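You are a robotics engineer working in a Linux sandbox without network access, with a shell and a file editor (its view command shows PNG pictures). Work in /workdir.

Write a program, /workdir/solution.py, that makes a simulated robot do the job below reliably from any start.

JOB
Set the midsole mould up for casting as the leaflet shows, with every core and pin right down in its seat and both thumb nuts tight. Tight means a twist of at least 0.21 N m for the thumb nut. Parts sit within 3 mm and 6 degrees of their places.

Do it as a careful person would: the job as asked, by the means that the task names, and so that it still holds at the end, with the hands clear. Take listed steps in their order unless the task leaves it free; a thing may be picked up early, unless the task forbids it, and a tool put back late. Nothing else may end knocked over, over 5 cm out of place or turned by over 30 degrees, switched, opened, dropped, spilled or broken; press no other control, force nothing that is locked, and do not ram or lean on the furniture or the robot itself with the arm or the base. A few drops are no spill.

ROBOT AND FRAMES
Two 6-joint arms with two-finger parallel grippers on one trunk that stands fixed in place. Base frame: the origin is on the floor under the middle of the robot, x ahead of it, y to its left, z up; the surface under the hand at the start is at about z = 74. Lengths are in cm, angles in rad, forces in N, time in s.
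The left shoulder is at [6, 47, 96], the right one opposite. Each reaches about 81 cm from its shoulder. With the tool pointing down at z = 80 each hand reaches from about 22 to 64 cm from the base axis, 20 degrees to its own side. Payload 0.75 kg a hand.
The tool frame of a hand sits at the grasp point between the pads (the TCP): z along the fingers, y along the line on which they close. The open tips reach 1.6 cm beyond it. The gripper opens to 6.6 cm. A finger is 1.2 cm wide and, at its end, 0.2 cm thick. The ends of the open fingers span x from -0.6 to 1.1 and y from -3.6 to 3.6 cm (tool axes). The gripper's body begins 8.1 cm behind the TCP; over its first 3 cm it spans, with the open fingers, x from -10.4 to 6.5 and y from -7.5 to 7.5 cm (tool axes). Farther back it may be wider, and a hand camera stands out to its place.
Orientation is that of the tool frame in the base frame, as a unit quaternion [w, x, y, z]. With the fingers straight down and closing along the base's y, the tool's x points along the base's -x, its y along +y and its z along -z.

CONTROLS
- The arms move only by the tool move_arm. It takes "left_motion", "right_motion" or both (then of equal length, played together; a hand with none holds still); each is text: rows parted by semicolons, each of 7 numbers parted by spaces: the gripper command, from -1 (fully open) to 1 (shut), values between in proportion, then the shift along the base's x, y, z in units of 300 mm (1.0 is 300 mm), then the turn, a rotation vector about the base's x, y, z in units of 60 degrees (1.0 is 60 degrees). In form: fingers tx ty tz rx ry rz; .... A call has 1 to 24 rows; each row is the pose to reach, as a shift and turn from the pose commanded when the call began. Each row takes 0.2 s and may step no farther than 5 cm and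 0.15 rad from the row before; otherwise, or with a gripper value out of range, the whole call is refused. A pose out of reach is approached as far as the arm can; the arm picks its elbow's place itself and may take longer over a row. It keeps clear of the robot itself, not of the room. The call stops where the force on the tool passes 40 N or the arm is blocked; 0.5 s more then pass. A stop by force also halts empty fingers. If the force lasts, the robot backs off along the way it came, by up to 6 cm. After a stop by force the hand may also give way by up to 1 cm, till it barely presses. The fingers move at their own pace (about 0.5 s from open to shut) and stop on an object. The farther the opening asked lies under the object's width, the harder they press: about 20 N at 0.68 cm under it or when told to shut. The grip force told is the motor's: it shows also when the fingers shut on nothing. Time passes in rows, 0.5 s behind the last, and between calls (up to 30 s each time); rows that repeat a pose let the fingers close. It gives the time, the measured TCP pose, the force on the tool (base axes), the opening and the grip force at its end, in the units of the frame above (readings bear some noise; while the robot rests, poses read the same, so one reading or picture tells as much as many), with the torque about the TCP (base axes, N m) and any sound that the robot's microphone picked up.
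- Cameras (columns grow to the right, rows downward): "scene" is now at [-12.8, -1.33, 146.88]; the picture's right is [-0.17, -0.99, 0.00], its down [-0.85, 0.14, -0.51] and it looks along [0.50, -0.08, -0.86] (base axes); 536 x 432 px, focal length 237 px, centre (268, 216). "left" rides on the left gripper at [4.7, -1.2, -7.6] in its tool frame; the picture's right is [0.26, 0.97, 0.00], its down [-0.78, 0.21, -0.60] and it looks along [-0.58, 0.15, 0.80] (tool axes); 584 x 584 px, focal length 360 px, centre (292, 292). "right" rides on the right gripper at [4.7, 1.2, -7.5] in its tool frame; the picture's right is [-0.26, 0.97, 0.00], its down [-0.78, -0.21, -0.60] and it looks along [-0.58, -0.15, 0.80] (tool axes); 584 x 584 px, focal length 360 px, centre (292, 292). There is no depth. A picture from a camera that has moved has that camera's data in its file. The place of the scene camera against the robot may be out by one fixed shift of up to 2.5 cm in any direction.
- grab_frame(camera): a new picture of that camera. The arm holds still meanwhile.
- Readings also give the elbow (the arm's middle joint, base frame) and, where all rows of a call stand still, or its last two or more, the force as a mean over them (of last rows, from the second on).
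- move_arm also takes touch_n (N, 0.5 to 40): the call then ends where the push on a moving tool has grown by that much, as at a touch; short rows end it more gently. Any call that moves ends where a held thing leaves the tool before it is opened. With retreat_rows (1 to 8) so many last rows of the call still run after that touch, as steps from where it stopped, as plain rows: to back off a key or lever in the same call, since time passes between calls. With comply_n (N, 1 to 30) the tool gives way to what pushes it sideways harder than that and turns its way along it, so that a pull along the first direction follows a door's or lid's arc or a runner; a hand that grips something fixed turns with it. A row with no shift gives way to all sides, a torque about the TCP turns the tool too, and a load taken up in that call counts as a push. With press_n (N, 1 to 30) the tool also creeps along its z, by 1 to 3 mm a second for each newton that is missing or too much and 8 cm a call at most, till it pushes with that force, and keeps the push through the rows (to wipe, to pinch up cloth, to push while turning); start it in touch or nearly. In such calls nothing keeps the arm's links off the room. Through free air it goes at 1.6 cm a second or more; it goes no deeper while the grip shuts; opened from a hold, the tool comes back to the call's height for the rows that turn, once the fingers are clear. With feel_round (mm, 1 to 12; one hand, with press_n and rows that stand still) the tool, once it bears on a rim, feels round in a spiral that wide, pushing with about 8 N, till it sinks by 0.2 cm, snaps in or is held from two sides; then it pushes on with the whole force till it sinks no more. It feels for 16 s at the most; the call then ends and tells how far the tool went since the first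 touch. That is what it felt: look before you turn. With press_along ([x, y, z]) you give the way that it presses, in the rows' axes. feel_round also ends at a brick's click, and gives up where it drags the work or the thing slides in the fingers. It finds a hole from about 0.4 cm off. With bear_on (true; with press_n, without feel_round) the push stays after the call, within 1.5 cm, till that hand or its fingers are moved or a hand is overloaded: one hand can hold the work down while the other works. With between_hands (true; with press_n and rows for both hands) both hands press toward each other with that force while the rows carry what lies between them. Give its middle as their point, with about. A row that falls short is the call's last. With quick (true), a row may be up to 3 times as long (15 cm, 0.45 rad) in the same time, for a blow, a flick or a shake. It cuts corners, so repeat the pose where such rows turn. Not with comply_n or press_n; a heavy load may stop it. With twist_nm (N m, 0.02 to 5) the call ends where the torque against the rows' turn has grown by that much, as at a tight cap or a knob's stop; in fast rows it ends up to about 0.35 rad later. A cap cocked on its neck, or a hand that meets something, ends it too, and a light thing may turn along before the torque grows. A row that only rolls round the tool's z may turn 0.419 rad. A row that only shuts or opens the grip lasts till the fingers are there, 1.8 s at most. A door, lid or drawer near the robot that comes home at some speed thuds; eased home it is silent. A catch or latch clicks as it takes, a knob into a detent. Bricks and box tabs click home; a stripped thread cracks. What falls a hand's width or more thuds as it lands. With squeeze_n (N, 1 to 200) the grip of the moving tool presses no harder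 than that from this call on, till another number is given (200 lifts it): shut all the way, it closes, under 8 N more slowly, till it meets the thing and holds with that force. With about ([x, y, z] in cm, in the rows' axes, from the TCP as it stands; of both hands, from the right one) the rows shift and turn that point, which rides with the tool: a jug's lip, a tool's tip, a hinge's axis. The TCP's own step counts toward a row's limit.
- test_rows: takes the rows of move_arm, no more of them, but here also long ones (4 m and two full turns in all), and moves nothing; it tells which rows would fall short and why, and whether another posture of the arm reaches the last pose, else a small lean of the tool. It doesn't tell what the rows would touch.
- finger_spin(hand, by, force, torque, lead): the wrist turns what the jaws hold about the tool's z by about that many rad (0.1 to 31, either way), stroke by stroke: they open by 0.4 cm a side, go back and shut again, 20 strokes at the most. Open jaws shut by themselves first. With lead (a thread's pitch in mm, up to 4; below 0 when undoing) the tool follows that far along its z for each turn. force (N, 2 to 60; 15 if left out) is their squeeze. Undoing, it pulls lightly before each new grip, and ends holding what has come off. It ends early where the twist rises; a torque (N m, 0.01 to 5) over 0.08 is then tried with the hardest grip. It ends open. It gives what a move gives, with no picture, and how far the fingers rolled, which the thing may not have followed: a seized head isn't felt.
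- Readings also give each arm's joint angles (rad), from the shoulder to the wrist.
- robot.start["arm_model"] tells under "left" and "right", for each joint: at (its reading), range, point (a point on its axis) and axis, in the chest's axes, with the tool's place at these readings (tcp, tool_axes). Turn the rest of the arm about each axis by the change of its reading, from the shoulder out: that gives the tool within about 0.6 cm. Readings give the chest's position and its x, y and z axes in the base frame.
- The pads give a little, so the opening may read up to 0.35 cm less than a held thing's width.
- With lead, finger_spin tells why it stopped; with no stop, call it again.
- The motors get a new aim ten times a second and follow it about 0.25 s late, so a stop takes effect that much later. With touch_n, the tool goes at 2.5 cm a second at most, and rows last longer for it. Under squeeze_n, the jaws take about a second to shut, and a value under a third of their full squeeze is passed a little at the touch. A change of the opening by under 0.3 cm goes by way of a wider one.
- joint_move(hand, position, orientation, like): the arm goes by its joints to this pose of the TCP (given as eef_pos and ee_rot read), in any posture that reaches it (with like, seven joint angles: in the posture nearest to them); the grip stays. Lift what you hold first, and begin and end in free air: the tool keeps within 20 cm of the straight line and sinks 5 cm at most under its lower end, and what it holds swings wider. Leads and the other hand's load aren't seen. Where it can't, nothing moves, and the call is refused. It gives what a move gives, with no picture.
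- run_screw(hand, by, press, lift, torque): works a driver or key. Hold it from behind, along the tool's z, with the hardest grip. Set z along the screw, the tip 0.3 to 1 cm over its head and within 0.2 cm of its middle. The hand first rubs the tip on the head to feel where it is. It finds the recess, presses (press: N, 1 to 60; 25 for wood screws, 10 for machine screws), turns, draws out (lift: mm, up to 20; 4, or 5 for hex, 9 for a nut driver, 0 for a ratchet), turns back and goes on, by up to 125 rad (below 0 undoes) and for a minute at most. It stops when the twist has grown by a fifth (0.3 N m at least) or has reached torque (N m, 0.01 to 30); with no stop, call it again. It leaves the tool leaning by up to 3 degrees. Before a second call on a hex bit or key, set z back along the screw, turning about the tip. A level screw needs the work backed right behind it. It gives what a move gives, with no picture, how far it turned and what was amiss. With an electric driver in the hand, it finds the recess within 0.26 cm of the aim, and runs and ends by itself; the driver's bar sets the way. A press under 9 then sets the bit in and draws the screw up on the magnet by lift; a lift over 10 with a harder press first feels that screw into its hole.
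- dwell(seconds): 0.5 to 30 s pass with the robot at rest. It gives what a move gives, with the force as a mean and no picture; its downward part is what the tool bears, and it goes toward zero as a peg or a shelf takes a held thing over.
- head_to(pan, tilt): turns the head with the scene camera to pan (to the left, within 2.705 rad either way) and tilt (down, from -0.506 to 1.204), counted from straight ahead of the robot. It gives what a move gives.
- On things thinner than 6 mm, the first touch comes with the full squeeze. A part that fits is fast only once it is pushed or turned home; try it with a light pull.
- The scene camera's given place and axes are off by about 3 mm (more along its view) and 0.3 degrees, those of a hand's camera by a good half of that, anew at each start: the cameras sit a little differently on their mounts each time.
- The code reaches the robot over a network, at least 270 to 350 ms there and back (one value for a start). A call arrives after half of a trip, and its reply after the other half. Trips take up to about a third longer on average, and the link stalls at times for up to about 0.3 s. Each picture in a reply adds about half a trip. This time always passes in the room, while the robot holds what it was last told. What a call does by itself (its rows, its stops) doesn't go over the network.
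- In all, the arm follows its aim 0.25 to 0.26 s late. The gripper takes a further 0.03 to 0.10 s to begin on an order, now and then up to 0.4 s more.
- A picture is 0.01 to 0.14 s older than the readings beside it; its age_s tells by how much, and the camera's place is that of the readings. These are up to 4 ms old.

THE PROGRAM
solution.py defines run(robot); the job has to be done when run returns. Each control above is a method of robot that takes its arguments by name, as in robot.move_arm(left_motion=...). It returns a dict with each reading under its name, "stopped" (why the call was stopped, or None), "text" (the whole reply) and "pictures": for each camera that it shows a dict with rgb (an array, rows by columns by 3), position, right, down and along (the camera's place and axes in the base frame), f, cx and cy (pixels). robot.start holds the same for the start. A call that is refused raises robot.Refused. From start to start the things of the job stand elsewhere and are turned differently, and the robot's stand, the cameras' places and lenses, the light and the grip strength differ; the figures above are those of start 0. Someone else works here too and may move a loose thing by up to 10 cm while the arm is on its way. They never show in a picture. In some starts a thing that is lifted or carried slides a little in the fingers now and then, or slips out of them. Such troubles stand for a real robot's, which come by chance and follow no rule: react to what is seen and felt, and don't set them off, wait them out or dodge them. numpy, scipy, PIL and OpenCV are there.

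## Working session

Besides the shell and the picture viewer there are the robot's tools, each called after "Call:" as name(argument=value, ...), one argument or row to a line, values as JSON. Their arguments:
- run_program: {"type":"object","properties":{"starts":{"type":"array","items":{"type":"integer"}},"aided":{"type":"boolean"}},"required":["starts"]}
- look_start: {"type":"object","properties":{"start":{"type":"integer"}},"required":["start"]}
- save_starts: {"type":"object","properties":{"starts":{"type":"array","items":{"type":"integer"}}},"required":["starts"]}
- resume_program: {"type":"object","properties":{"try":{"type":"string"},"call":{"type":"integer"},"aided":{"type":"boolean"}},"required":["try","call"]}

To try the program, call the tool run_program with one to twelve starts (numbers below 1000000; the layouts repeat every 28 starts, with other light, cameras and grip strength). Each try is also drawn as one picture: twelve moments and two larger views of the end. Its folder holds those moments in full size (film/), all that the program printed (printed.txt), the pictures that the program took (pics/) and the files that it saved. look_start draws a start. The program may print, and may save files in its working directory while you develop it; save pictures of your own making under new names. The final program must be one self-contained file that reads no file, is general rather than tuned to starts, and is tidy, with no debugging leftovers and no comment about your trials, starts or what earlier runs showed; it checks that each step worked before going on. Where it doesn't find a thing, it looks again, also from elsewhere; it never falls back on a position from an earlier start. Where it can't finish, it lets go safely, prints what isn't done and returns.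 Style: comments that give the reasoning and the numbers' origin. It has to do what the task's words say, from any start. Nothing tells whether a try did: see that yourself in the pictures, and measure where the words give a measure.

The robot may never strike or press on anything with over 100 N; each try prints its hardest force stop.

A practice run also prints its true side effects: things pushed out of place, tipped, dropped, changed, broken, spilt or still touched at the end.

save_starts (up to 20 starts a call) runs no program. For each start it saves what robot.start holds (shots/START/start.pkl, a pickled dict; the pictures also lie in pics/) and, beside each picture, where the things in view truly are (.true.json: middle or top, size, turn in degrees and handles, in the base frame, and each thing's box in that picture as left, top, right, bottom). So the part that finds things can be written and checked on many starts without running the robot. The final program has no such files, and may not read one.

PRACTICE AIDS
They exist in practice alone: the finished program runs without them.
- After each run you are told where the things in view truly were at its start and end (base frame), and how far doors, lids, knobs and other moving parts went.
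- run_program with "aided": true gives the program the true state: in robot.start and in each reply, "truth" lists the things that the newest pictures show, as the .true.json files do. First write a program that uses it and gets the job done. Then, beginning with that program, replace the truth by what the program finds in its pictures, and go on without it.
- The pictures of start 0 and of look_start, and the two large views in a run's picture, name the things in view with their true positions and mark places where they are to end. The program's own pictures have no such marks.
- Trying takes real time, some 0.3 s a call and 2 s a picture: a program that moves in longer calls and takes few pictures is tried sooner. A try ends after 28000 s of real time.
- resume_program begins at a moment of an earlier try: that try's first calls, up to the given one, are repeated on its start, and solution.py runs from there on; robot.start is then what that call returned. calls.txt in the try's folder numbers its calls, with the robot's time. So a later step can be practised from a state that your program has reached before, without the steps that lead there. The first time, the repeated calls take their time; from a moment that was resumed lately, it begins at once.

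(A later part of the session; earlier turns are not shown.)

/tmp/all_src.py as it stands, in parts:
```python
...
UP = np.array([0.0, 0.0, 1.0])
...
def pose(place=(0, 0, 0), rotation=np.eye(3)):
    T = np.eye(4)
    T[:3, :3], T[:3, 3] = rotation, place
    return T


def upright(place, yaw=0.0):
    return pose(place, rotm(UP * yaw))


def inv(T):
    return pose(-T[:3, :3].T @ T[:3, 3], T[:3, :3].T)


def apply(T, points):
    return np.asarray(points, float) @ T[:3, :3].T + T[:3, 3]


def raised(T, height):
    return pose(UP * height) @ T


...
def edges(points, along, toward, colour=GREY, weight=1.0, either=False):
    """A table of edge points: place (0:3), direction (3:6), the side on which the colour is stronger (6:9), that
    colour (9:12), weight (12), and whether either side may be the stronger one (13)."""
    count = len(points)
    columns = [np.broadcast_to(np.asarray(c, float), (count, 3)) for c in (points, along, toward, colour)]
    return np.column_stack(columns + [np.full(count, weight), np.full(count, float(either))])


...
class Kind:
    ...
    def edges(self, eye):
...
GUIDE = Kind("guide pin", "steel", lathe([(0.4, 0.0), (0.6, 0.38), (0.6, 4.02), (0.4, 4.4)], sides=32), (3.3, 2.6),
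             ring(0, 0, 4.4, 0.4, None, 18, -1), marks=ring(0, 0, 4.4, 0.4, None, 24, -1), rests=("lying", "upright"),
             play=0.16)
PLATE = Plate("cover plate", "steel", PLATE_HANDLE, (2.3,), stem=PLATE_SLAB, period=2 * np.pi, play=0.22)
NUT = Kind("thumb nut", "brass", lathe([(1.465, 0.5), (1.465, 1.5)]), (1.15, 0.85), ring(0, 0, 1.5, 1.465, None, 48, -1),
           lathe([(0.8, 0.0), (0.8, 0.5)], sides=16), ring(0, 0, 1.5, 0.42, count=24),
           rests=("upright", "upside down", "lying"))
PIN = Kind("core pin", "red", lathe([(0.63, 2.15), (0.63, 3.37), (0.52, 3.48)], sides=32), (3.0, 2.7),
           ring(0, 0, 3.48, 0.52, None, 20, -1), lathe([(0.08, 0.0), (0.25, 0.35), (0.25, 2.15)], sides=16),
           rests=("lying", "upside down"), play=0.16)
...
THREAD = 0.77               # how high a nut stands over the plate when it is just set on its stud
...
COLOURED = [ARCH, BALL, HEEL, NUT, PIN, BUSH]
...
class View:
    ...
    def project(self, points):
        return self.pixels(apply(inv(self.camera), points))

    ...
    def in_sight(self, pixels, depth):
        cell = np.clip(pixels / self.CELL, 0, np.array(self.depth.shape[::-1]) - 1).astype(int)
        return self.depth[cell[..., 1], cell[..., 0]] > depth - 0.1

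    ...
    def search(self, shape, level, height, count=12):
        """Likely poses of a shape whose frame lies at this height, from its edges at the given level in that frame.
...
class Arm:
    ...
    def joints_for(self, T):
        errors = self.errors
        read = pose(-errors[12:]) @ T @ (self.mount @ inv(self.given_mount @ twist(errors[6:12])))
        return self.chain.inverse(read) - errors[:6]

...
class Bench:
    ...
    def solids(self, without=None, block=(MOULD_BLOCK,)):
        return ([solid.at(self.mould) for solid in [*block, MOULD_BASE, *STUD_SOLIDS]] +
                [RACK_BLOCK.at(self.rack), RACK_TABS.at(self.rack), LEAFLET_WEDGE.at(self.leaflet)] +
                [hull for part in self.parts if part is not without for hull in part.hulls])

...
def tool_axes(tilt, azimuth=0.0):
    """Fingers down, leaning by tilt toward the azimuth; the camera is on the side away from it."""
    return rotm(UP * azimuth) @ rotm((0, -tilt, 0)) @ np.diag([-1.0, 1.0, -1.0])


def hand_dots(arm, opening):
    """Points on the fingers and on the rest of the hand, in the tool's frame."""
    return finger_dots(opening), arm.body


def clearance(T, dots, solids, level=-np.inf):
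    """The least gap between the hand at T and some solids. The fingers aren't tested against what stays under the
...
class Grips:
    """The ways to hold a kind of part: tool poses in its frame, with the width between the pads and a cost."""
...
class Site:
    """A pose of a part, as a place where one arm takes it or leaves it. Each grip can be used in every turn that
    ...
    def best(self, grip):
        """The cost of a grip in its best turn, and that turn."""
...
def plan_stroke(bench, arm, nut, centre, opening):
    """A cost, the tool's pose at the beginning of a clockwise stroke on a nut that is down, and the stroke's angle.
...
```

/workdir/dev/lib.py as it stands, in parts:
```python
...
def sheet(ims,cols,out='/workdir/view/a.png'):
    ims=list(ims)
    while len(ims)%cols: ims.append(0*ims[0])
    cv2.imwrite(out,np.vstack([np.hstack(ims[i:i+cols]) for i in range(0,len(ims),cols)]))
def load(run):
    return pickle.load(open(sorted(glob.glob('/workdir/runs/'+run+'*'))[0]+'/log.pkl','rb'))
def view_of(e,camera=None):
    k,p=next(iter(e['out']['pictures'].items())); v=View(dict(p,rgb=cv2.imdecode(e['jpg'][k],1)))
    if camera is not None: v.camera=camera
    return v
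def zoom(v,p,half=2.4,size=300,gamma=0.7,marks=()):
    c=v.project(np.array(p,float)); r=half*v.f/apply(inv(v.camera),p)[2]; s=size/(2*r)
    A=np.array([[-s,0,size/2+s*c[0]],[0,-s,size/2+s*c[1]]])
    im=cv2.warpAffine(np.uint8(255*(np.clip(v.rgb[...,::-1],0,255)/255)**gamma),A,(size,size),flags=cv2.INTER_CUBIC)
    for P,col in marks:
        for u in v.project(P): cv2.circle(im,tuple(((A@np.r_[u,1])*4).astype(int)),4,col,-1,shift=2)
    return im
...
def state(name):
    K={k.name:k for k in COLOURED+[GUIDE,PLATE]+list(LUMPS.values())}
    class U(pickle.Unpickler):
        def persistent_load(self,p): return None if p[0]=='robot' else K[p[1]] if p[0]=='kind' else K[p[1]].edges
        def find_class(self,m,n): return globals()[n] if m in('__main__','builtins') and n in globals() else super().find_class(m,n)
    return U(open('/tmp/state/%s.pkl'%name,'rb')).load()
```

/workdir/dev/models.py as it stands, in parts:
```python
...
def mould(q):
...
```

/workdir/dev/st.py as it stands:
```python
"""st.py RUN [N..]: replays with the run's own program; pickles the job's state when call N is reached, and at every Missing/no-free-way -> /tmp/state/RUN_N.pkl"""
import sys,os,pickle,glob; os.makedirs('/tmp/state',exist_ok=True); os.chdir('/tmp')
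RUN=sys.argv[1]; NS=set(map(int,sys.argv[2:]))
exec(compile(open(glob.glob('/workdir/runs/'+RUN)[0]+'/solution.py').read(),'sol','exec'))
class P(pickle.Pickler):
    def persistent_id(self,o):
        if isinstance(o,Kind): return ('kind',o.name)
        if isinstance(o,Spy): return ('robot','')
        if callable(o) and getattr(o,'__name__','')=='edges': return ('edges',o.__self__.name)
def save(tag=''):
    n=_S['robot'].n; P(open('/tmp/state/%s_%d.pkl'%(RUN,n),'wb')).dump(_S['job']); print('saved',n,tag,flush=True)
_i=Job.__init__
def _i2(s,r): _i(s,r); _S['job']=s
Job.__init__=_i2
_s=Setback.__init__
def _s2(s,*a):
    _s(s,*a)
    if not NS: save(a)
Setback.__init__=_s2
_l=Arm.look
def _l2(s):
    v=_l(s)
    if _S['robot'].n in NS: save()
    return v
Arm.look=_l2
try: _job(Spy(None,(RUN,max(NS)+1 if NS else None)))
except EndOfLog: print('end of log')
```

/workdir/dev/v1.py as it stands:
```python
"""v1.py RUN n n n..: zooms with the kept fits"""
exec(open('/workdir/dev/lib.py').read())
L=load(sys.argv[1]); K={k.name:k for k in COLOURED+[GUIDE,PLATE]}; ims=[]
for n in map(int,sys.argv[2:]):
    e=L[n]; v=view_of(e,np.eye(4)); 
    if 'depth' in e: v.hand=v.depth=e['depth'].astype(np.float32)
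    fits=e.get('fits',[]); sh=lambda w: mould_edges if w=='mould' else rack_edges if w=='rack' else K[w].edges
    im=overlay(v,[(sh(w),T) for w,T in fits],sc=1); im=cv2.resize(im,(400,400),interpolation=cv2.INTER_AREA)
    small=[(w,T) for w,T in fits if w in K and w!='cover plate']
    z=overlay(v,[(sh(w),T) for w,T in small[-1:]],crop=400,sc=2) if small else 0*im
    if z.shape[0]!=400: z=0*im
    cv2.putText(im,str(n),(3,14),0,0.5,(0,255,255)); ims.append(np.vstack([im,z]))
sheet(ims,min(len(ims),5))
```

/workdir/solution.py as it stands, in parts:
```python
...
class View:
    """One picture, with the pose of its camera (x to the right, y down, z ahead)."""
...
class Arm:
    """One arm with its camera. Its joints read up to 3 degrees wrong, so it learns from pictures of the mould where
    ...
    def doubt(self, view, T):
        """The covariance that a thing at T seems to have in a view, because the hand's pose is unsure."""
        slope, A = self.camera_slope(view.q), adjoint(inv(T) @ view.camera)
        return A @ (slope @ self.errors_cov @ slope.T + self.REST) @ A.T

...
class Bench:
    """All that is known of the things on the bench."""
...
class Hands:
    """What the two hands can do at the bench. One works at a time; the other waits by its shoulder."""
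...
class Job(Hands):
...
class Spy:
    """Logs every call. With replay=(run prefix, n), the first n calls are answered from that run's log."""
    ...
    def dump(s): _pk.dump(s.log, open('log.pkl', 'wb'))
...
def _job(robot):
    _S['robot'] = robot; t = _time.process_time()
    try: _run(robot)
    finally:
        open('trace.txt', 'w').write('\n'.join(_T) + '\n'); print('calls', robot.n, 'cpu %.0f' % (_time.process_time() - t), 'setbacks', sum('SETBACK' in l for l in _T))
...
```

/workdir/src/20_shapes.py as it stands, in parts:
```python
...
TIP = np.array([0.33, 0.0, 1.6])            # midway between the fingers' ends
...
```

View /workdir/view/a.png

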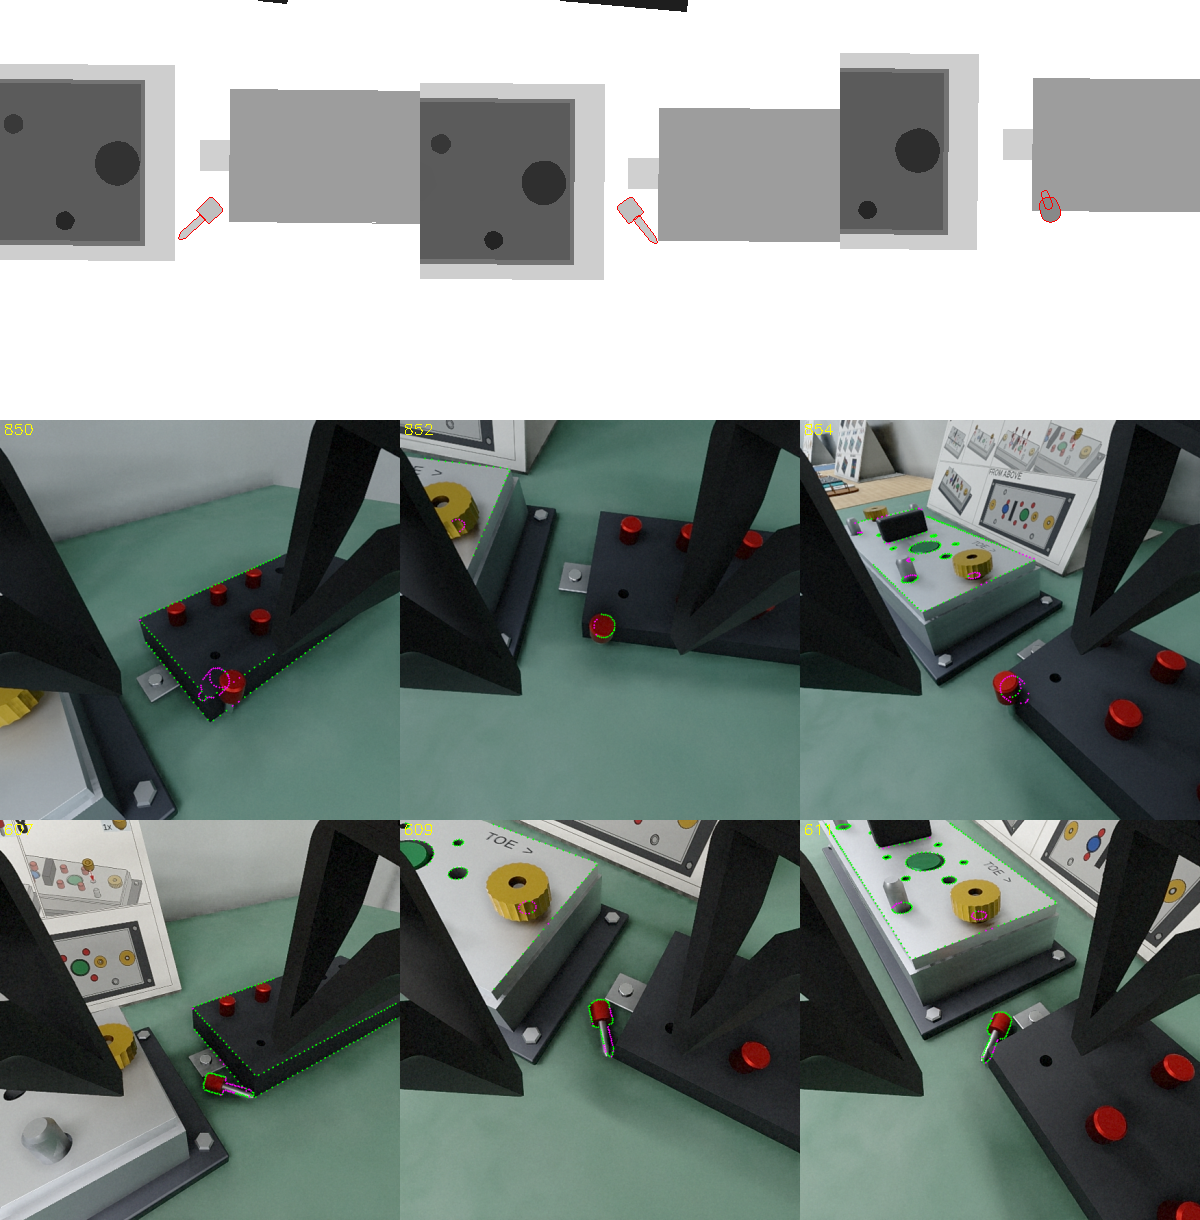

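```bash
cd /workdir; for d in runs/02[2-7]_*; do n=$(grep -c TAKE $d/trace.txt 2>/dev/null); echo "$d takes $n: $(grep -E 'left the tool|slipped' $d/trace.txt | cut -c1-70 | tr '\n' '|')"; done; sed -n '268,300p' runs/027_start26/trace.txt | grep -v something | cut -c1-150;  python3 dev/v1.py 027_start26 205 207 209 211 213
```

```text
runs/022_start0 takes 7: 
runs/023_start10 takes 1: 
runs/023_start12 takes 1: 
runs/023_start38 takes 1: 
runs/023_start40 takes 1: 
runs/023_start66 takes 1: 
runs/023_start94 takes 1: 
runs/024_start0 takes 0: 
runs/025_start0 takes 17: 
runs/025_start1 takes 18: 
runs/025_start11 takes 10: 
runs/025_start2 takes 17: 
runs/025_start3 takes 6: 
runs/025_start5 takes 0: 
runs/026_start1 takes 2: 
runs/026_start10 takes 3:   60   148 SETBACK in take : the ball core has slipped out|
runs/026_start13 takes 2: 
runs/026_start14 takes 2: 
runs/026_start15 takes 2: 
runs/026_start19 takes 0: 
runs/026_start2 takes 2: 
runs/026_start25 takes 2: 
runs/026_start4 takes 2: 
runs/026_start6 takes 2: 
runs/026_start7 takes 2: 
runs/026_start9 takes 2: 
runs/027_start11 takes 23: 
runs/027_start12 takes 16: 
runs/027_start16 takes 20: 
runs/027_start20 takes 15: 
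runs/027_start21 takes 14: 
runs/027_start24 takes 9: 
runs/027_start26 takes 7: 
runs/027_start27 takes 15: 
runs/027_start3 takes 19: 
runs/027_start4 takes 18: 
runs/027_start5 takes 18: 
runs/027_start8 takes 16:  928  2085 SETBACK in send : stopped in row 4 (right hand): the held t|
 213   472  calibrate
 213   472 SETBACK in calibrate : the left camera can't make out the mould
 213   472  recover
 215   477  overview
 217     0  view of [54.3 16.2 75. ] (17, 0.8, 0.0)
 217     0  calibrate
 217     0 SETBACK in calibrate : the left camera can't make out the mould
 217     0  recover
 219   485  view of [54.3 16.2 75. ] (17, 0.4, 0.5)
 219   485  calibrate
 219   485 SETBACK in calibrate : the left camera can't make out the mould
 219   485  recover
 221   490  view of [54.3 16.2 75. ] (17, 0.7, -0.7)
 221   490  calibrate
 221   490 SETBACK in calibrate : the left camera can't make out the mould
 221   490  recover
 223   494  overview
 225     0  view of [ 58.  -11.   79.6] (21, 0.4)
 227     0    learn r mould 0.84/149 innov [ 1.  -0.1  0.2] rest [ 0.9 -0.1  0.2]
 227     0  view of [ 61.2 -14.2  75. ] (21, 0.4)
 229     0    learn r mould 0.95/190 innov [ 0.7 -0.   0.2] rest [ 0.7 -0.   0.2]Traceback (most recent call last):
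  File "/workdir/dev/v1.py", line 5, in <module>
    e=L[n]; v=view_of(e,np.eye(4));
              ~~~~~~~^^^^^^^^^^^^^
  File "<string>", line 24, in view_of
StopIteration
```

```bash
cd /workdir; cat src/10_solids.py | sed -n '1,75p'; grep -n -A32 "^TIP" src/20_shapes.py; grep -n -E "HUES|MIXES|MOULD_BASE|MOULD_BLOCK|MOULD_PIECES|FLOOR" src/20_shapes.py src/10_solids.py
```

```text
# ---------------------------------------------------------------- solids and their edges

class Solid:
    """A convex body. It serves as an obstacle, as a thing that hides others and as an outline to look for."""

    def __init__(self, points, planes=None):
        self.points = np.asarray(points, float)
        if planes is None:
            planes = np.unique(ConvexHull(self.points).equations.round(4), axis=0)
        self.planes = planes
        self.middle = (self.points.min(0) + self.points.max(0)) / 2
        self.radius = np.linalg.norm(self.points - self.middle, axis=1).max()

    def at(self, T):
        normals = self.planes[:, :3] @ T[:3, :3].T
        return Solid(apply(T, self.points), np.c_[normals, self.planes[:, 3] - normals @ T[:3, 3]])

    def blunted(self):
        """The eight-sided prism round an upright body; it is quicker to test against."""
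        angle = np.arange(8) * np.pi / 4
        normals = np.vstack([np.c_[np.cos(angle), np.sin(angle), np.zeros(8)], UP, -UP])
        return Solid(self.points[::max(1, len(self.points) // 32) | 1],
                     np.c_[normals, -(self.points @ normals.T).max(0)])

    def gap(self, points):
        """Distance to the surface: below 0 inside, and somewhat too small off the corners."""
        return (points @ self.planes[:, :3].T + self.planes[:, 3]).max(-1)

    def dots(self, step):
        """Points all over the surface."""
        low, high = self.points.min(0), self.points.max(0)
        grid = np.stack(np.meshgrid(*(np.linspace(a, b, int((b - a) / step) + 2) for a, b in zip(low, high))), -1)
        return np.vstack([self.points, grid[np.abs(self.gap(grid) + step / 4) < step / 3]])

    def hit(self, eye, rays, margin=0.0):
        """At which multiple of each ray from the eye the body begins (infinite where it is missed)."""
        height = self.planes[:, :3] @ eye + self.planes[:, 3] - margin
        slope = rays @ self.planes[:, :3].T
        reach = -height / np.where(np.abs(slope) < 1e-9, 1e-9, slope)
        enter = np.where(slope < 0, reach, 0).max(-1)
        leave = np.where(slope >= 0, reach, np.inf).min(-1)
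        return np.where(enter < leave, enter, np.inf)

    def hides(self, points, eye, margin=0.0):
        return self.hit(eye, points - eye, margin) < 1

    def outline(self, eye, colour, step=0.12, weight=1.0, either=False):
        """The silhouette from the eye, as edges. The colour is stronger inside it."""
        ahead = unit(self.middle - eye)
        across = unit(np.cross(ahead, [0.31, 0.57, 0.13]))
        rays = self.points - eye
        flat = rays @ np.c_[across, np.cross(ahead, across)] / (rays @ ahead)[:, None]
        order = cv2.convexHull(flat.astype(np.float32), returnPoints=False)[:, 0]
        order = np.r_[order, order[0]]
        run = np.r_[0, np.cumsum(np.linalg.norm(np.diff(flat[order], axis=0), axis=1))]
        marks = np.arange(0, run[-1], step / np.linalg.norm(self.middle - eye))
        side = np.searchsorted(run, marks, side="right") - 1
        start, along = self.points[order[side]], np.diff(self.points[order], axis=0)[side]
        points = start + along * ((marks - run[side]) / np.diff(run)[side])[:, None]
        return edges(points, unit(along), unit(self.middle - points), colour, weight, either)


def box(x, y, z):
    return Solid([(a, b, c) for a in x for b in y for c in z])


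def lathe(profile, oval=1.0, sides=48):
    """A round body from (radius, height) pairs; oval is its width as a share of its length."""
    angle = np.arange(sides) * 2 * np.pi / sides
    return Solid(np.vstack([np.c_[r * np.cos(angle), oval * r * np.sin(angle), np.full(sides, z)]
                            for r, z in profile]))


87:TIP = np.array([0.33, 0.0, 1.6])            # midway between the fingers' ends
88-
89-
90-def finger_corners(sections, width, side):
91-    return [(x, side * (width / 2 + out), z) for z, low, high, inner, outer in sections
92-            for x in (low, (low + high) / 2, high) for out in (inner, outer)]
93-
94-
95-def finger_solids(width):
96-    return [Solid(finger_corners(piece, width, side)) for side in (-1, 1) for piece in (FINGER[:3], FINGER[2:])]
97-
98-
99-def finger_dots(width):
100-    sections = np.vstack([np.linspace(a, b, 5)[:-1] for a, b in zip(FINGER, FINGER[1:])])
101-    return np.array(finger_corners(sections, width, -1) + finger_corners(sections, width, 1))
102-
103-
104-def body_solids(camera_side):
105-    """The rail, the camera, the motor's housing and the wrist."""
106-    return [box((-2.5, 2.5), (-7.5, 7.5), (-10.2, -8.0)),
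107-            box((2.5, 6.7), (1.2 * camera_side - 2.6, 1.2 * camera_side + 2.6), (-10.5, -7.0)),
108-            box((-10.5, -2.5), (-3.2, 3.2), (-14.0, -9.6)),
109-            box((-3.5, 3.5), (-3.8, 3.8), (-23.0, -10.0))]
src/20_shapes.py:10:FLOOR = -0.8                # of the cavity
src/20_shapes.py:22:MOULD_BLOCK = box((-13.5, 13.5), (-5.5, 5.5), (-3.0, 0.0))
src/20_shapes.py:23:MOULD_BASE = box((-15.5, 15.5), (-6.5, 6.5), (-MOULD_HEIGHT, -3.0))
src/20_shapes.py:25:MOULD_PIECES = ([box((-13.5, 13.5), (-5.5, 5.5), (-3.0, FLOOR))] +
src/20_shapes.py:26:                [box(x, (-5.5, 5.5), (FLOOR, 0.0)) for x in ((-13.5, -7.9), (7.9, 13.5))] +
src/20_shapes.py:27:                [Solid([(x, y, z) for x, inner in ((-8, heel), (8, toe)) for y in (inner, outer) for z in (FLOOR, 0.0)])
src/20_shapes.py:44:MOULD_FLOOR = np.vstack([ring(x, y, FLOOR, 0.285, count=12) for x, y in PIN_HOLES] +
src/20_shapes.py:45:                        [ring(*HEEL_SEAT, FLOOR, 1.34, 1.14, 28), ring(*BALL_SEAT, FLOOR, 1.545, 1.44, 28),
src/20_shapes.py:46:                         frame((-2.75, -0.05), (-0.95, 0.55), FLOOR, 0.35)])
src/20_shapes.py:64:    floor = MOULD_FLOOR[:, :3]
src/20_shapes.py:65:    passing = floor + (eye - floor) * (FLOOR / (FLOOR - eye[2]))
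src/20_shapes.py:67:    return unhidden(np.vstack([MOULD_TOP, MOULD_FLOOR[clear], facing(MOULD_FOOT, eye, -2.0)]), eye, STUD_SOLIDS)
src/10_solids.py:83:MIXES = {"steel": GREY, "red": RED, "brass": YELLOW, "blue": BLUE, "green": GREEN}
src/10_solids.py:86:HUES = {"bench": (-0.32, -0.2), "steel": (0.0, 0.0), "red": (1.6, -0.3), "brass": (0.25, -1.25), "blue": (-1.0, 0.75),
```

```bash
cd /workdir; sed -n '72,87p' src/20_shapes.py; sed -n '78,90p' src/10_solids.py; cat > dev/m2.py <<'E'
"""source-grip coverage for lying pins"""
exec(open('/workdir/dev/lib.py').read())
import time
def grips(holds,closings,widths):
    g=Grips.__new__(Grips)
    ways=[(c,h,w,t,d,s) for c in closings for h,w in zip(holds,widths) for t in np.arange(-18,18)*np.pi/18 for d in (0.5,0.25,0.0) for s in (0,)]
    g.poses=np.array([pose((0,0,h),tool_axes(t))@pose(UP*d-TIP)@upright((0,0,0),c) for c,h,w,t,d,s in ways])
    g.widths=np.array([w for c,h,w,t,d,s in ways]); g.costs=np.zeros(len(ways)); return g
def feas(j,p,g):
    for arm in j.arms[:1]:
        s=Site(j.bench,arm,p,p.T,g)
        for k in np.argsort(s.bounds):
            if s.bounds[k]==np.inf: break
            if s.best(k)[0]<np.inf: return round(s.best(k)[0],1)
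    return None
for n in sys.argv[1:]:
    j=state(n); p=[p for p in j.bench.parts if p.kind is PIN and p.loose][0]
    for sp in (1.1,0.7,0.4):
        SPARE=sp
        print(n,sp,[feas(j,p,grips([h],[0],[w])) for h,w in ((3.0,1.26),(2.7,1.26),(2.3,1.26),(1.5,0.5),(1.0,0.5),(0.6,0.5))])
E
python3 dev/m2.py 027_start20_664 027_start27_765
```

```text
def finger_edges(width):
    """The edges of the two black fingers that show against the bench from the hand's camera."""
    tables = []
    for side in (-1, 1):
        def corner(x, out, z):
            return x, side * (width / 2 + out), z
        tables += [line(corner(-0.157, 0.02, 1.6), corner(-1.8, 0.473, -3.0), (0, -side, 0), 30),
                   line(corner(0.809, 0.315, 1.6), corner(1.449, 1.604, -1.5), (0, side, 0), 20),
                   line(corner(-0.06, 0.02, 1.6), corner(0.71, 0.02, 1.6), (0, 0, 1), 8)]
    return np.vstack(tables)


# Sections of a finger: z, least x, most x, and how far its inner and outer face lie beyond the opening.
FINGER = np.array([(1.6, -0.16, 0.81, 0.0, 0.32), (0.0, -0.75, 1.2, 0.1, 1.0), (-3.0, -1.8, 1.9, 0.3, 2.1),
                   (-5.7, -2.9, 3.2, 0.6, 2.4), (-8.1, -2.2, 2.2, 0.6, 2.4)])
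TIP = np.array([0.33, 0.0, 1.6])            # midway between the fingers' ends
GREY = np.array([0.6, 0.1, 0.3])
RED = np.array([1.0, -0.7, -0.3])
YELLOW = np.array([0.9, 0.1, -1.0])
BLUE = np.array([-0.3, -0.7, 1.0])
GREEN = np.array([-1.5, 1.0, 0.0])
MIXES = {"steel": GREY, "red": RED, "brass": YELLOW, "blue": BLUE, "green": GREEN}

# The hues, as logarithms of red over green and of blue over green. These hardly change with the light.
HUES = {"bench": (-0.32, -0.2), "steel": (0.0, 0.0), "red": (1.6, -0.3), "brass": (0.25, -1.25), "blue": (-1.0, 0.75),
        "green": (-1.5, -0.7)}


def edges(points, along, toward, colour=GREY, weight=1.0, either=False):
027_start20_664 1.1 [None, None, np.float64(3.0), np.float64(3.1), np.float64(4.1), None]
027_start20_664 0.7 [None, None, np.float64(2.7), np.float64(2.7), np.float64(4.4), np.float64(4.7)]
027_start20_664 0.4 [None, None, np.float64(3.3), np.float64(2.4), np.float64(3.4), np.float64(4.6)]
027_start27_765 1.1 [None, None, None, None, None, None]
027_start27_765 0.7 [None, None, None, None, None, None]
027_start27_765 0.4 [np.float64(3.7), None, None, None, None, None]
```

```bash
cd /workdir; python3 dev/st.py 027_start12 > /tmp/st1.txt 2>&1 &
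cd /workdir; cat > /tmp/t.py <<'E'
exec(open('/workdir/dev/lib.py').read())
j=state('027_start8_331'); arm=j.arm; b=j.bench
print(arm.side,arm.tool,arm.q,arm.opening)
seat=[s for s in j.steps[5] if s.part][0]; nut=seat.part; centre=apply(b.mould,seat.offset[:3,3])
c,first,span=plan_stroke(b,arm,nut,centre,NUT.width+1.7); g=raised(first,THREAD+2); print(c,span,g,arm.joints_for(g))
d=hand_dots(arm,max(arm.width,arm.opening))
for T in (arm.tool,g):
    print([(round(clearance(raised(T,h),d,b.solids()),1),arm.joints_for(raised(T,h))[2].round(2)) for h in range(0,9)])
E
python3 /tmp/t.py; wait; cat /tmp/st1.txt; grep -v -E "learn|something" runs/027_start16/trace.txt | sed -n '8,50p' | cut -c1-170
```

```text
left [[-0.025  0.999 -0.04  58.721]
 [ 0.774 -0.007 -0.633  5.297]
 [-0.632 -0.047 -0.773 83.382]
 [ 0.     0.     0.     1.   ]] [-0.512  1.221  0.405 -0.611  1.232  1.143] 4.63
5.619998919871502 0.7853981633974483 [[-0.782  0.188  0.594 58.231]
 [ 0.15   0.982 -0.114  4.286]
 [-0.605  0.    -0.796 83.545]
 [ 0.     0.     0.     1.   ]] [-0.802  0.945  0.934  0.547  0.76  -0.92 ]
[(np.float64(0.7), np.float64(0.4)), (np.float64(1.5), np.float64(0.38)), (np.float64(2.5), np.float64(0.35)), (np.float64(3.5), np.float64(0.3)), (np.float64(4.5), np.float64(nan)), (5.0, np.float64(nan)), (5.0, np.float64(nan)), (5.0, np.float64(nan)), (5.0, np.float64(nan))]
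[(np.float64(0.8), np.float64(0.93)), (np.float64(1.5), np.float64(0.93)), (np.float64(2.5), np.float64(0.92)), (np.float64(3.5), np.float64(0.91)), (np.float64(4.5), np.float64(0.9)), (5.0, np.float64(0.88)), (5.0, np.float64(0.87)), (5.0, np.float64(0.85)), (5.0, np.float64(0.83))]
saved 808 ('no free way',)
saved 808 ('no free way',)
saved 808 ('no free way',)
saved 808 ('no free way',)
saved 808 ('no free way',)
saved 808 ('no free way',)
saved 808 ('no free way',)
saved 808 ('no free way',)
saved 808 ('no free way',)
no free way
saved 989 ('no sprue bush is to be found',)
Gave up: no sprue bush is to be found
Not done: sprue bush
calls 992 cpu 128 setbacks 2
  12     0    new sprue bush [ 57.4 -31.6  74. ] yaw 5 lean 0  TRUE [56.0, -30.9, 75.1] y-55 t0
  12     0 TAKE arch core right cost 1.3 tilt0.17 az-1.28 st0.3 | tilt0.17 az1.56 st0.2 tip [0.  0.  0.9] 
  14     0    measure arch core True 0.80/54 moved [-0.9 -1.1 -1. ] at [ 36.1 -36.8  73.9] yaw -73.7+-17.2 TRUE [35.0, -36.2, 74.6] y107 t0
  15    48    settle [-0.6  0.3 -0.3] -> [-0.6  0.3 -0.3] 0 F [-0.1  0.4  2.2]
  16    50    shut 1.3 32.6
  18     0    load 0.95/38  vs grip [-0.8 -0.1 -0.1] lean 1.6 yaw -73.2 TRUE [35.2, -36.2, 76.9] y107 t1
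  18     0  insert at [-1.4 -0.2 -1.4]
  22     0    load 0.91/34  vs grip [-0.7 -0.   0. ] lean 1.5 yaw 89.6 TRUE [48.0, -6.0, 78.3] y-90 t2
  24     0    load 0.91/33 SLID vs grip [-2.  -0.2  1.9] lean 4.0 yaw 89.1 TRUE [48.3, -6.0, 78.8] y-91 t1
  26     0    load 0.90/33  vs grip [-0.1 -0.   0.1] lean 0.6 yaw 89.5 TRUE [48.4, -5.5, 79.5] y-90 t4
  31    79    settle [-2.4 -0.9 -3.9] -> [ 0.8 -0.4  1.6] 4 F [-7.3 -7.9  0.6]
  31    79   mouth at 76.99 floor 76.39 give [0.36 0.39 1.  ] reach 145
  32    82    push [ 0.5 -0.2 -0.3] goal z 76.74 F [3.3 2.8 0.3] w 1.3 TRUE [48.3, -5.9, 77.7] y-90 t4
  33    84    push [1.8 1.5 2.2] goal z 76.26 F [4.9 3.8 9.3] w 1.3 TRUE [48.3, -5.8, 77.5] y-91 t8
  33    84   sink arch core True 2
  33    84  inserted
  36     0    height arch core 2.7 0.51/27 yaw -177.0 TRUE [48.3, -5.7, 77.3] y-91 t15
  36     0  view of [49.8 -6.1 77.3] (13, 0.9, 0.5)
  38     0    height arch core None 0.42/23 yaw -177.0 TRUE [48.3, -5.7, 77.3] y-91 t15
  38     0  view of [49.8 -6.1 77.3] (13, 0.9, -0.5)
  40     0    height arch core None 0.43/25 yaw -177.0 TRUE [48.3, -5.7, 77.3] y-91 t15
  40     0 SETBACK in confirm : the arch core isn't right in its seat
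  40     0  recover
  42   100 TAKE arch core right cost 1.0 tilt0.26 az1.62 st0.1 | tilt0.26 az1.56 st0.1 tip [0.1 0.  0.9] 
  44     0    measure arch core True 0.63/27 moved [ 0.1 -3.3 -0. ] at [49.8 -6.4 76.7] yaw 92.0+-5.7 TRUE [48.3, -5.7, 77.3] y-91 t15
  45   108    settle [-0.5  0.5  0.3] -> [-0.5  0.5  0.3] 0 F [1.2 1.1 1.3]
  46   109    shut 1.3 32.3
  48     0    load 1.00/42 SLID vs grip [-2.9 -0.2  2.3] lean 15.8 yaw 93.5 TRUE [48.4, -5.8, 79.5] y-86 t16
  48     0  insert at [-1.4 -0.2 -1.4]
  50     0    load 0.98/41  vs grip [-0.1 -0.   0.1] lean 0.3 yaw 88.9 TRUE [48.3, -5.8, 79.0] y-91 t0
  55   124    settle [-1.3  1.4  0.3] -> [ 0.4 -1.1 -1.9] 4 F [0.9 0.1 0. ]
  55   124   mouth at 77.01 floor 76.41 give [0.4  0.43 1.  ] reach 136
  56   126    push [-1.   0.2  2.2] goal z 76.76 F [2.1 0.5 0.9] w 1.3 TRUE [48.1, -5.9, 77.7] y-90 t0
  57   131    circle [ 0.3 -0.4  2.3] goal z 76.67 F [-4.8 -1.2  1.2] w 1.3 TRUE [48.2, -6.0, 77.7] y-90 t1
  58   135    circle [1.4 1.1 2.7] goal z 76.61 F [-2.6 -2.6  1.9] w 1.3 TRUE [48.3, -5.9, 77.6] y-90 t1
  59   139    circle [1.6 1.1 5.8] goal z 76.57 F [-3.  -1.2 -1.3] w 1.3 TRUE [48.3, -5.9, 77.9] y-90 t1
  60   144    circle [-0.3 -0.2  3.3] goal z 76.57 F [ 6.3  3.9 -3.4] w 1.3 TRUE [48.2, -6.0, 77.7] y-89 t2
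  60   144   sink arch core False 5
  62     0    load 1.00/42  vs grip [-0.1 -0.1  0.2] lean 2.0 yaw 90.0 TRUE [48.3, -5.9, 79.0] y-89 t2
  64     0    load 0.97/41  vs grip [-0.1  0.   0.1] lean 0.4 yaw 89.7 TRUE [48.2, -5.6, 79.0] y-90 t1
  69   157    settle [ 1.  -0.5  1.1] -> [-0.3 -1.  -0.2] 4 F [-1.7 -1.3 -1.6]
  69   157   mouth at 77.02 floor 76.42 give [0.41 0.43 1.  ] reach 136
  70   159    push [0.8 1.5 1.4] goal z 76.77 F [1.7 1.4 3.1] w 1.3 TRUE [48.3, -5.7, 77.7] y-90 t2
```

```bash
cd /workdir; cat > dev/v2.py <<'E'
"""v2.py RUN:n ...: strong zoom on the last kept small part, plain and with the fit"""
exec(open('/workdir/dev/lib.py').read())
K={k.name:k for k in COLOURED+[GUIDE,PLATE]}; ims=[]; Ls={}
for a in sys.argv[1:]:
    r,n=a.split(':'); L=Ls.setdefault(r,None) or load(r); Ls[r]=L; e=L[int(n)]; v=view_of(e,np.eye(4))
    if 'depth' in e: v.hand=v.depth=e['depth'].astype(np.float32)
    w,T=[(w,T) for w,T in e['fits'] if w in K and w!='cover plate'][-1]; k=K[w]; p=apply(T,k.body.middle); t=k.edges(inv(T)[:3,3]); P=apply(T,t[:,:3])
    ok=v.in_sight(v.project(P),P[:,2])
    z=zoom(v,p,2.0,300); cv2.putText(z,a[4:],(3,14),0,0.5,(0,255,255))
    ims.append(np.vstack([z,zoom(v,p,2.0,300,marks=[(P[ok],(255,0,255))])]))
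sheet(ims,min(len(ims),5))
E
python3 dev/v2.py 027_start16:22 027_start16:24 027_start16:26 027_start21:21 027_start21:23
```

```text
(no output)
```

View /workdir/view/a.png

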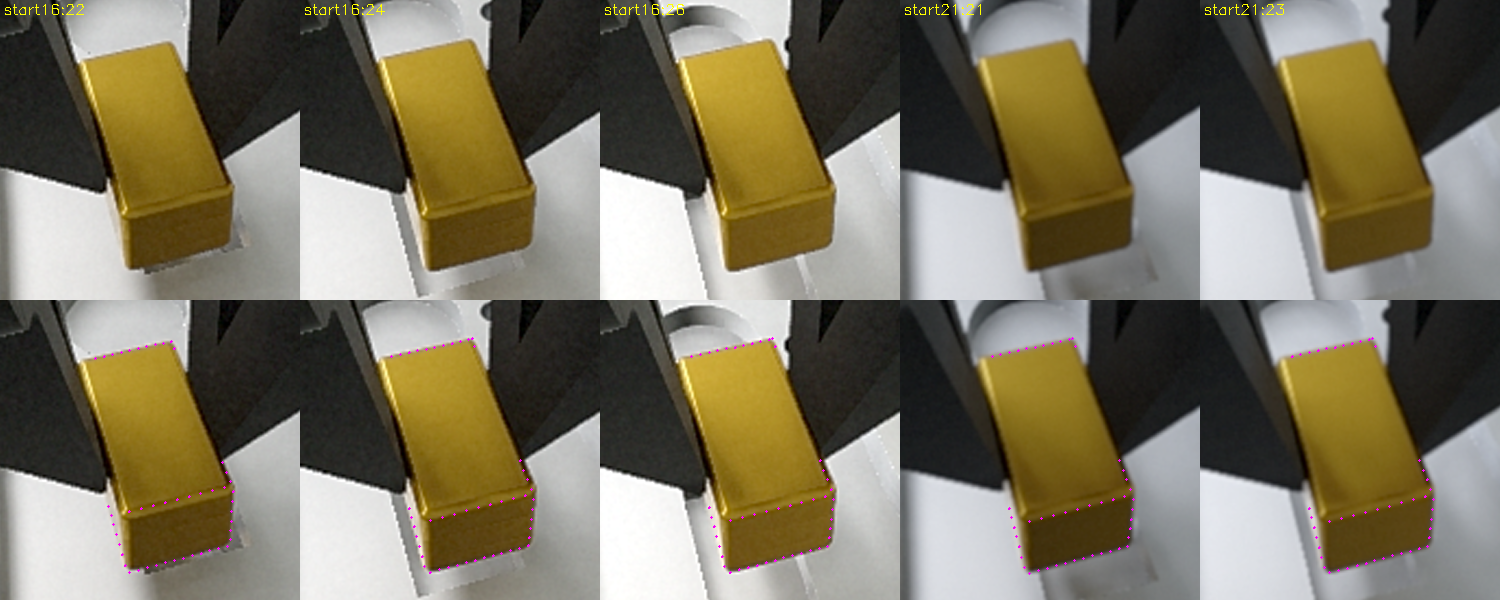

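```bash
cd /workdir; cat > dev/h1.py <<'E'
import sys,glob,re,collections,numpy as np
S=collections.defaultdict(list)
for pat in sys.argv[1:]:
  for f in sorted(glob.glob('/workdir/runs/'+pat+'*/trace.txt')):
    for l in open(f):
        m=re.search(r'^ *(\d+).*height (.+?) (None|-?[\d.]+) ([\d.]+)/(\d+) yaw (\S+) TRUE \[(.*?)\] y(\S+) t(\d+)',l)
        if m: S[m[2]].append((f.split('/')[3][:3]+':'+f.split('/')[3][9:]+':'+m[1],m[3],float(m[4]),int(m[5]),float(m[7].split(',')[2]),int(m[9])))
Z={'arch core':77.0,'ball core':77.5,'heel core':77.5,'guide pin':78.2,'cover plate':79.4,'thumb nut':79.3,'core pin':78.2,'sprue bush':79.0}
for k,v in S.items():
    good=[x for x in v if abs(x[4]-Z[k])<0.05 and x[5]<3]; bad=[x for x in v if x not in good]
    h=np.array([float(x[1]) for x in good if x[1]!='None']); sh=np.array([x[2] for x in good])
    print(k,len(good),'h mm',np.percentile(h,[0,10,50,90,100]).round(1),'share',np.percentile(sh,[0,10,50]).round(2),'None',[x[0] for x in good if x[1]=='None'])
    if k!='thumb nut': print('    bad',bad)
E
python3 dev/h1.py 027; grep -h -c SLID runs/027*/trace.txt | tr '\n' ' '; for k in 0; do grep -h -B0 "SLID" runs/027*/trace.txt | awk '{print $0}' | cut -c14-140 | head -70; done
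```

```text
arch core 11 h mm [-1.8 -1.7 -0.9 -0.3  0. ] share [0.81 0.81 0.88] None []
    bad [('027:16:36', '2.7', 0.51, 27, 77.3, 15), ('027:16:38', 'None', 0.42, 23, 77.3, 15), ('027:16:40', 'None', 0.43, 25, 77.3, 15), ('027:21:32', '-0.9', 0.59, 25, 77.3, 15)]
ball core 12 h mm [-0.7 -0.4 -0.2  0.5  0.6] share [0.88 0.93 0.96] None []
    bad []
heel core 12 h mm [-0.4 -0.2  0.4  0.7  0.8] share [0.78 0.85 0.91] None []
    bad []
guide pin 36 h mm [-0.4 -0.4  0.2  0.6  1. ] share [0.6  0.71 0.78] None []
    bad []
cover plate 11 h mm [-0.2 -0.1  0.   0.   0. ] share [0.9  0.93 0.97] None []
    bad []
thumb nut 20 h mm [-1.6 -1.4 -0.6  0.5  1.3] share [0.8  0.86 0.94] None []
core pin 50 h mm [-1.7 -1.2 -0.2  0.4  0.8] share [0.6  0.74 0.89] None []
    bad []
sprue bush 5 h mm [0.3 0.4 1.4 1.5 1.5] share [0.76 0.76 0.81] None []
    bad []
7 3 4 1 1 0 0 3 4 9 2 3  load 0.88/54 SLID vs grip [-0.5 -0.   1. ] lean 1.6 yaw 121.6 TRUE [41.9, -44.3, 76.7] y-58 t0

 load 1.00/44 SLID vs grip [ 0.5  0.2 -0.8] lean 5.4 yaw -89.3 TRUE [57.6, -6.0, 77.7] y91 t2

 load 1.00/60 SLID vs grip [-0.5 -0.2  0.8] lean 4.5 yaw -89.9 TRUE [58.6, -5.3, 80.3] y90 t3

 load 0.97/54 SLID vs grip [ 0.6 -0.1  1. ] lean 2.5 yaw -21.6 TRUE [61.3, -35.9, 79.7] y-90 t1

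 load 0.96/26 SLID vs grip [-1.   0.4  0. ] lean 88.0 yaw -43.4 TRUE [38.5, -5.7, 77.1] y38 t88

 load 0.96/23 SLID vs grip [ 1.  -0.2  1.2] lean 4.9 yaw 158.5 TRUE [60.5, -1.9, 81.4] y-35 t4

 load 0.90/42 SLID vs grip [-0.2  1.6  0.6] lean 3.4 yaw 87.6 TRUE [56.9, -32.2, 79.6] y-93 t4

 load 0.96/35 SLID vs grip [-1.3  0.   0.7] lean 2.5 yaw -42.0 TRUE [33.5, -29.4, 77.0] y-42 t2

 load 0.98/30 SLID vs grip [-0.6  0.4 -0.4] lean 0.3 yaw -1.9 TRUE [51.3, -41.0, 79.8] y-90 t0

 load 0.81/26 SLID vs grip [ 0.1 -0.6 -1.1] lean 1.0 yaw 68.5 TRUE [46.2, -12.8, 81.5] y-24 t2

 load 0.91/33 SLID vs grip [-2.  -0.2  1.9] lean 4.0 yaw 89.1 TRUE [48.3, -6.0, 78.8] y-91 t1

 load 1.00/42 SLID vs grip [-2.9 -0.2  2.3] lean 15.8 yaw 93.5 TRUE [48.4, -5.8, 79.5] y-86 t16

 load 0.81/51 SLID vs grip [ 1.2  0.6 -1.8] lean 1.0 yaw -12.7 TRUE [46.8, -43.6, 80.2] y-89 t1

 load 0.95/60 SLID vs grip [-1.9 -0.2  1.1] lean 0.4 yaw 3.5 TRUE [56.1, -30.7, 77.1] y-55 t2

 load 0.93/39 SLID vs grip [-2.1 -0.1  2.1] lean 1.2 yaw -91.6 TRUE [33.7, -38.3, 76.9] y-91 t1

 load 0.95/35 SLID vs grip [-1.9 -0.2  1.7] lean 4.5 yaw 91.0 TRUE [48.0, -5.7, 78.6] y91 t1

 load 0.92/70 SLID vs grip [ 1.  -0.3 -1.7] lean 0.9 yaw 78.6 TRUE [51.3, -43.6, 80.3] y-90 t1

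 load 0.94/28 SLID vs grip [-1.2  0.6  0.2] lean 5.9 yaw 89.2 TRUE [50.5, -7.8, 81.2] y-16 t6

 load 0.97/30 SLID vs grip [ 0.7 -0.4 -0.9] lean 5.9 yaw 90.5 TRUE [50.6, -7.8, 81.4] y-13 t6

 load 0.95/42 SLID vs grip [-0.8 -0.2  2. ] lean 1.7 yaw 90.4 TRUE [48.1, -6.0, 78.5] y90 t2

 load 0.87/70 SLID vs grip [ 1.8  0.1 -4.1] lean 1.4 yaw 72.8 TRUE [51.2, -43.7, 80.2] y-89 t1

 load 0.90/30 SLID vs grip [-0.6 -0.  -1. ] lean 0.8 yaw 22.7 TRUE [51.1, -35.9, 79.8] y-89 t1

 load 0.70/28 SLID vs grip [ 3.9 -0.4 -2. ] lean 9.2 yaw 90.3 TRUE [50.6, -8.0, 81.4] y-23 t2

 load 0.97/38 SLID vs grip [-2.1 -0.1  2.2] lean 2.5 yaw -53.9 TRUE [41.3, -42.0, 77.1] y-54 t1

 load 0.97/36 SLID vs grip [-0.1 -0.1  2.3] lean 1.4 yaw 90.9 TRUE [47.9, -5.7, 78.3] y90 t3

 load 0.98/145 SLID vs grip [0.4 0.4 6.6] lean 3.4 yaw -89.9 TRUE [33.0, -0.8, 76.8] y-90 t3

 load 0.90/32 SLID vs grip [-0.2 -0.8  0.2] lean 0.5 yaw 80.2 TRUE [50.1, -2.0, 81.1] y2 t1

 load 0.89/28 SLID vs grip [ 1.  -0.6 -0.2] lean 1.1 yaw 68.8 TRUE [46.0, -7.6, 81.4] y-36 t2

 load 0.97/65 SLID vs grip [-1.7 -0.1  2.4] lean 1.6 yaw -6.6 TRUE [56.0, -11.5, 77.6] y-98 t1

 load 0.90/59 SLID vs grip [ 4.1 -0.2 -1.2] lean 14.8 yaw -2.0 TRUE [48.5, -13.4, 81.2] y-94 t16

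 load 0.96/68 SLID vs grip [-2.7 -0.1  0.4] lean 9.5 yaw -1.4 TRUE [48.7, -13.4, 80.9] y-98 t7

 load 0.92/69 SLID vs grip [ 6.1 -0.1 -3.8] lean 18.3 yaw -1.6 TRUE [48.3, -13.5, 81.0] y-100 t19

 load 0.90/35 SLID vs grip [-2.2 -0.2  1.3] lean 3.3 yaw 44.9 TRUE [56.0, -32.2, 79.5] y-90 t2

 load 0.98/34 SLID vs grip [-0.4  0.1 -0.8] lean 0.5 yaw 8.8 TRUE [51.8, -28.3, 79.8] y-90 t0

 load 0.99/56 SLID vs grip [-0.1 -0.   0.5] lean 7.3 yaw -90.8 TRUE [58.0, -5.6, 78.4] y-90 t10
```

```bash
cd /workdir; cat > dev/rec.py <<'E'
"""rec.py RUN: replays with the run's own program, records the state at each in_fingers / notice / height_in -> runs/RUN/rec.pkl"""
import sys,os,pickle,glob; os.chdir('/tmp')
RUN=sys.argv[1]
exec(compile(open('/workdir/runs/'+RUN+'/solution.py').read(),'sol','exec'))
R=[]
_i=Job.__init__
def _i2(s,r): _i(s,r); _S['job']=s
Job.__init__=_i2
def snap(what,view,**k):
    j=_S['job']; b=j.bench; a=j.arm
    R.append(dict(what=what,n=getattr(view,'n',_S['robot'].n),camera=view.camera.copy(),mould=b.mould,rack=b.rack,leaflet=b.leaflet,doubt=a.doubt(view,np.eye(4)) if hasattr(view,'q') else None,
        parts=[(p.kind.name,p.T,p.loose,p.vague) for p in b.parts],**k))
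_f=View.in_fingers
def _f2(s,kind,tool,gripped):
    o=_f(s,kind,tool,gripped); snap('load',s,kind=kind.name,tool=tool,gripped=gripped,first=_S.get('g0'),out=o[0].T,slid=o[1]); return o
View.in_fingers=_f2
_c=Arm.check_load
def _c2(s):
    if s.load is not None and _S.get('part') is not _S.get('move'): _S['part']=_S['move']; _S['g0']=s.gripped
    _c(s)
Arm.check_load=_c2
_t=Hands.take
def _t2(s,m): _S['move']=m; _t(s,m)
Hands.take=_t2
_n=Bench.notice
def _n2(s,v): snap('notice',v); _n(s,v)
Bench.notice=_n2
_g=Bench.triangulate
def _g2(s,v,p,d): snap('triang',v,T=p.T); return _g(s,v,p,d)
Bench.triangulate=_g2
_h=Job.height_in
def _h2(s,v,seat): snap('height',v,kind=seat.kind.name,T=s.seen@s.bench.mould@seat.offset,part=seat.part.T,depth=seat.depth); return _h(s,v,seat)
Job.height_in=_h2
try: _job(Spy(None,(RUN,None)))
except EndOfLog: print('end of log')
pickle.dump((R,_S['job'].bench.top),open('/workdir/runs/'+RUN+'/rec.pkl','wb'))
E
(ls runs | grep ^027 | xargs -P 2 -n 1 python3 dev/rec.py > /tmp/rec.txt 2>&1; echo done >> /tmp/rec.txt) & sleep 5; sed -n '91,137p' src/10_solids.py
```

```text
    """A table of edge points: place (0:3), direction (3:6), the side on which the colour is stronger (6:9), that
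    colour (9:12), weight (12), and whether either side may be the stronger one (13)."""
    count = len(points)
    columns = [np.broadcast_to(np.asarray(c, float), (count, 3)) for c in (points, along, toward, colour)]
    return np.column_stack(columns + [np.full(count, weight), np.full(count, float(either))])


def ring(x, y, z, a, b=None, count=16, outward=1, **style):
    b = a if b is None else b
    angle = np.arange(count) * 2 * np.pi / count
    cos, sin, zero = np.cos(angle), np.sin(angle), np.zeros(count)
    return edges(np.c_[x + a * cos, y + b * sin, z + zero], unit(np.c_[-a * sin, b * cos, zero]),
                 outward * unit(np.c_[b * cos, a * sin, zero]), **style)


def line(start, end, toward, count, **style):
    start, end = np.array(start, float), np.array(end, float)
    share = (np.arange(count)[:, None] + 0.5) / count
    return edges(start + share * (end - start), unit(end - start), toward, **style)


def frame(x, y, z, step, outward=1, **style):
    """The edges of a level rectangle."""
    nx, ny = (max(2, round((side[1] - side[0]) / step)) for side in (x, y))
    return np.vstack([line((x[0], y[k], z), (x[1], y[k], z), (0, sign * outward, 0), nx, **style)
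                      for k, sign in ((0, -1), (1, 1))] +
                     [line((x[k], y[0], z), (x[k], y[1], z), (sign * outward, 0, 0), ny, **style)
                      for k, sign in ((0, -1), (1, 1))])


def facing(table, eye, least):
    """The edges whose stronger side lies toward the eye (least above 0) or away from it (below 0)."""
    toward = ((eye - table[:, :3]) * table[:, 6:9]).sum(1)
    return table[toward > least if least > 0 else toward < least]


def unhidden(table, eye, solids, margin=0.1):
    for solid in solids:
        table = table[~solid.hides(table[:, :3], eye, margin)]
    return table


def edges_at(T, table):
    moved = table.copy()
    moved[:, :3] = apply(T, table[:, :3])
    moved[:, 3:6], moved[:, 6:9] = table[:, 3:6] @ T[:3, :3].T, table[:, 6:9] @ T[:3, :3].T
    return moved
```

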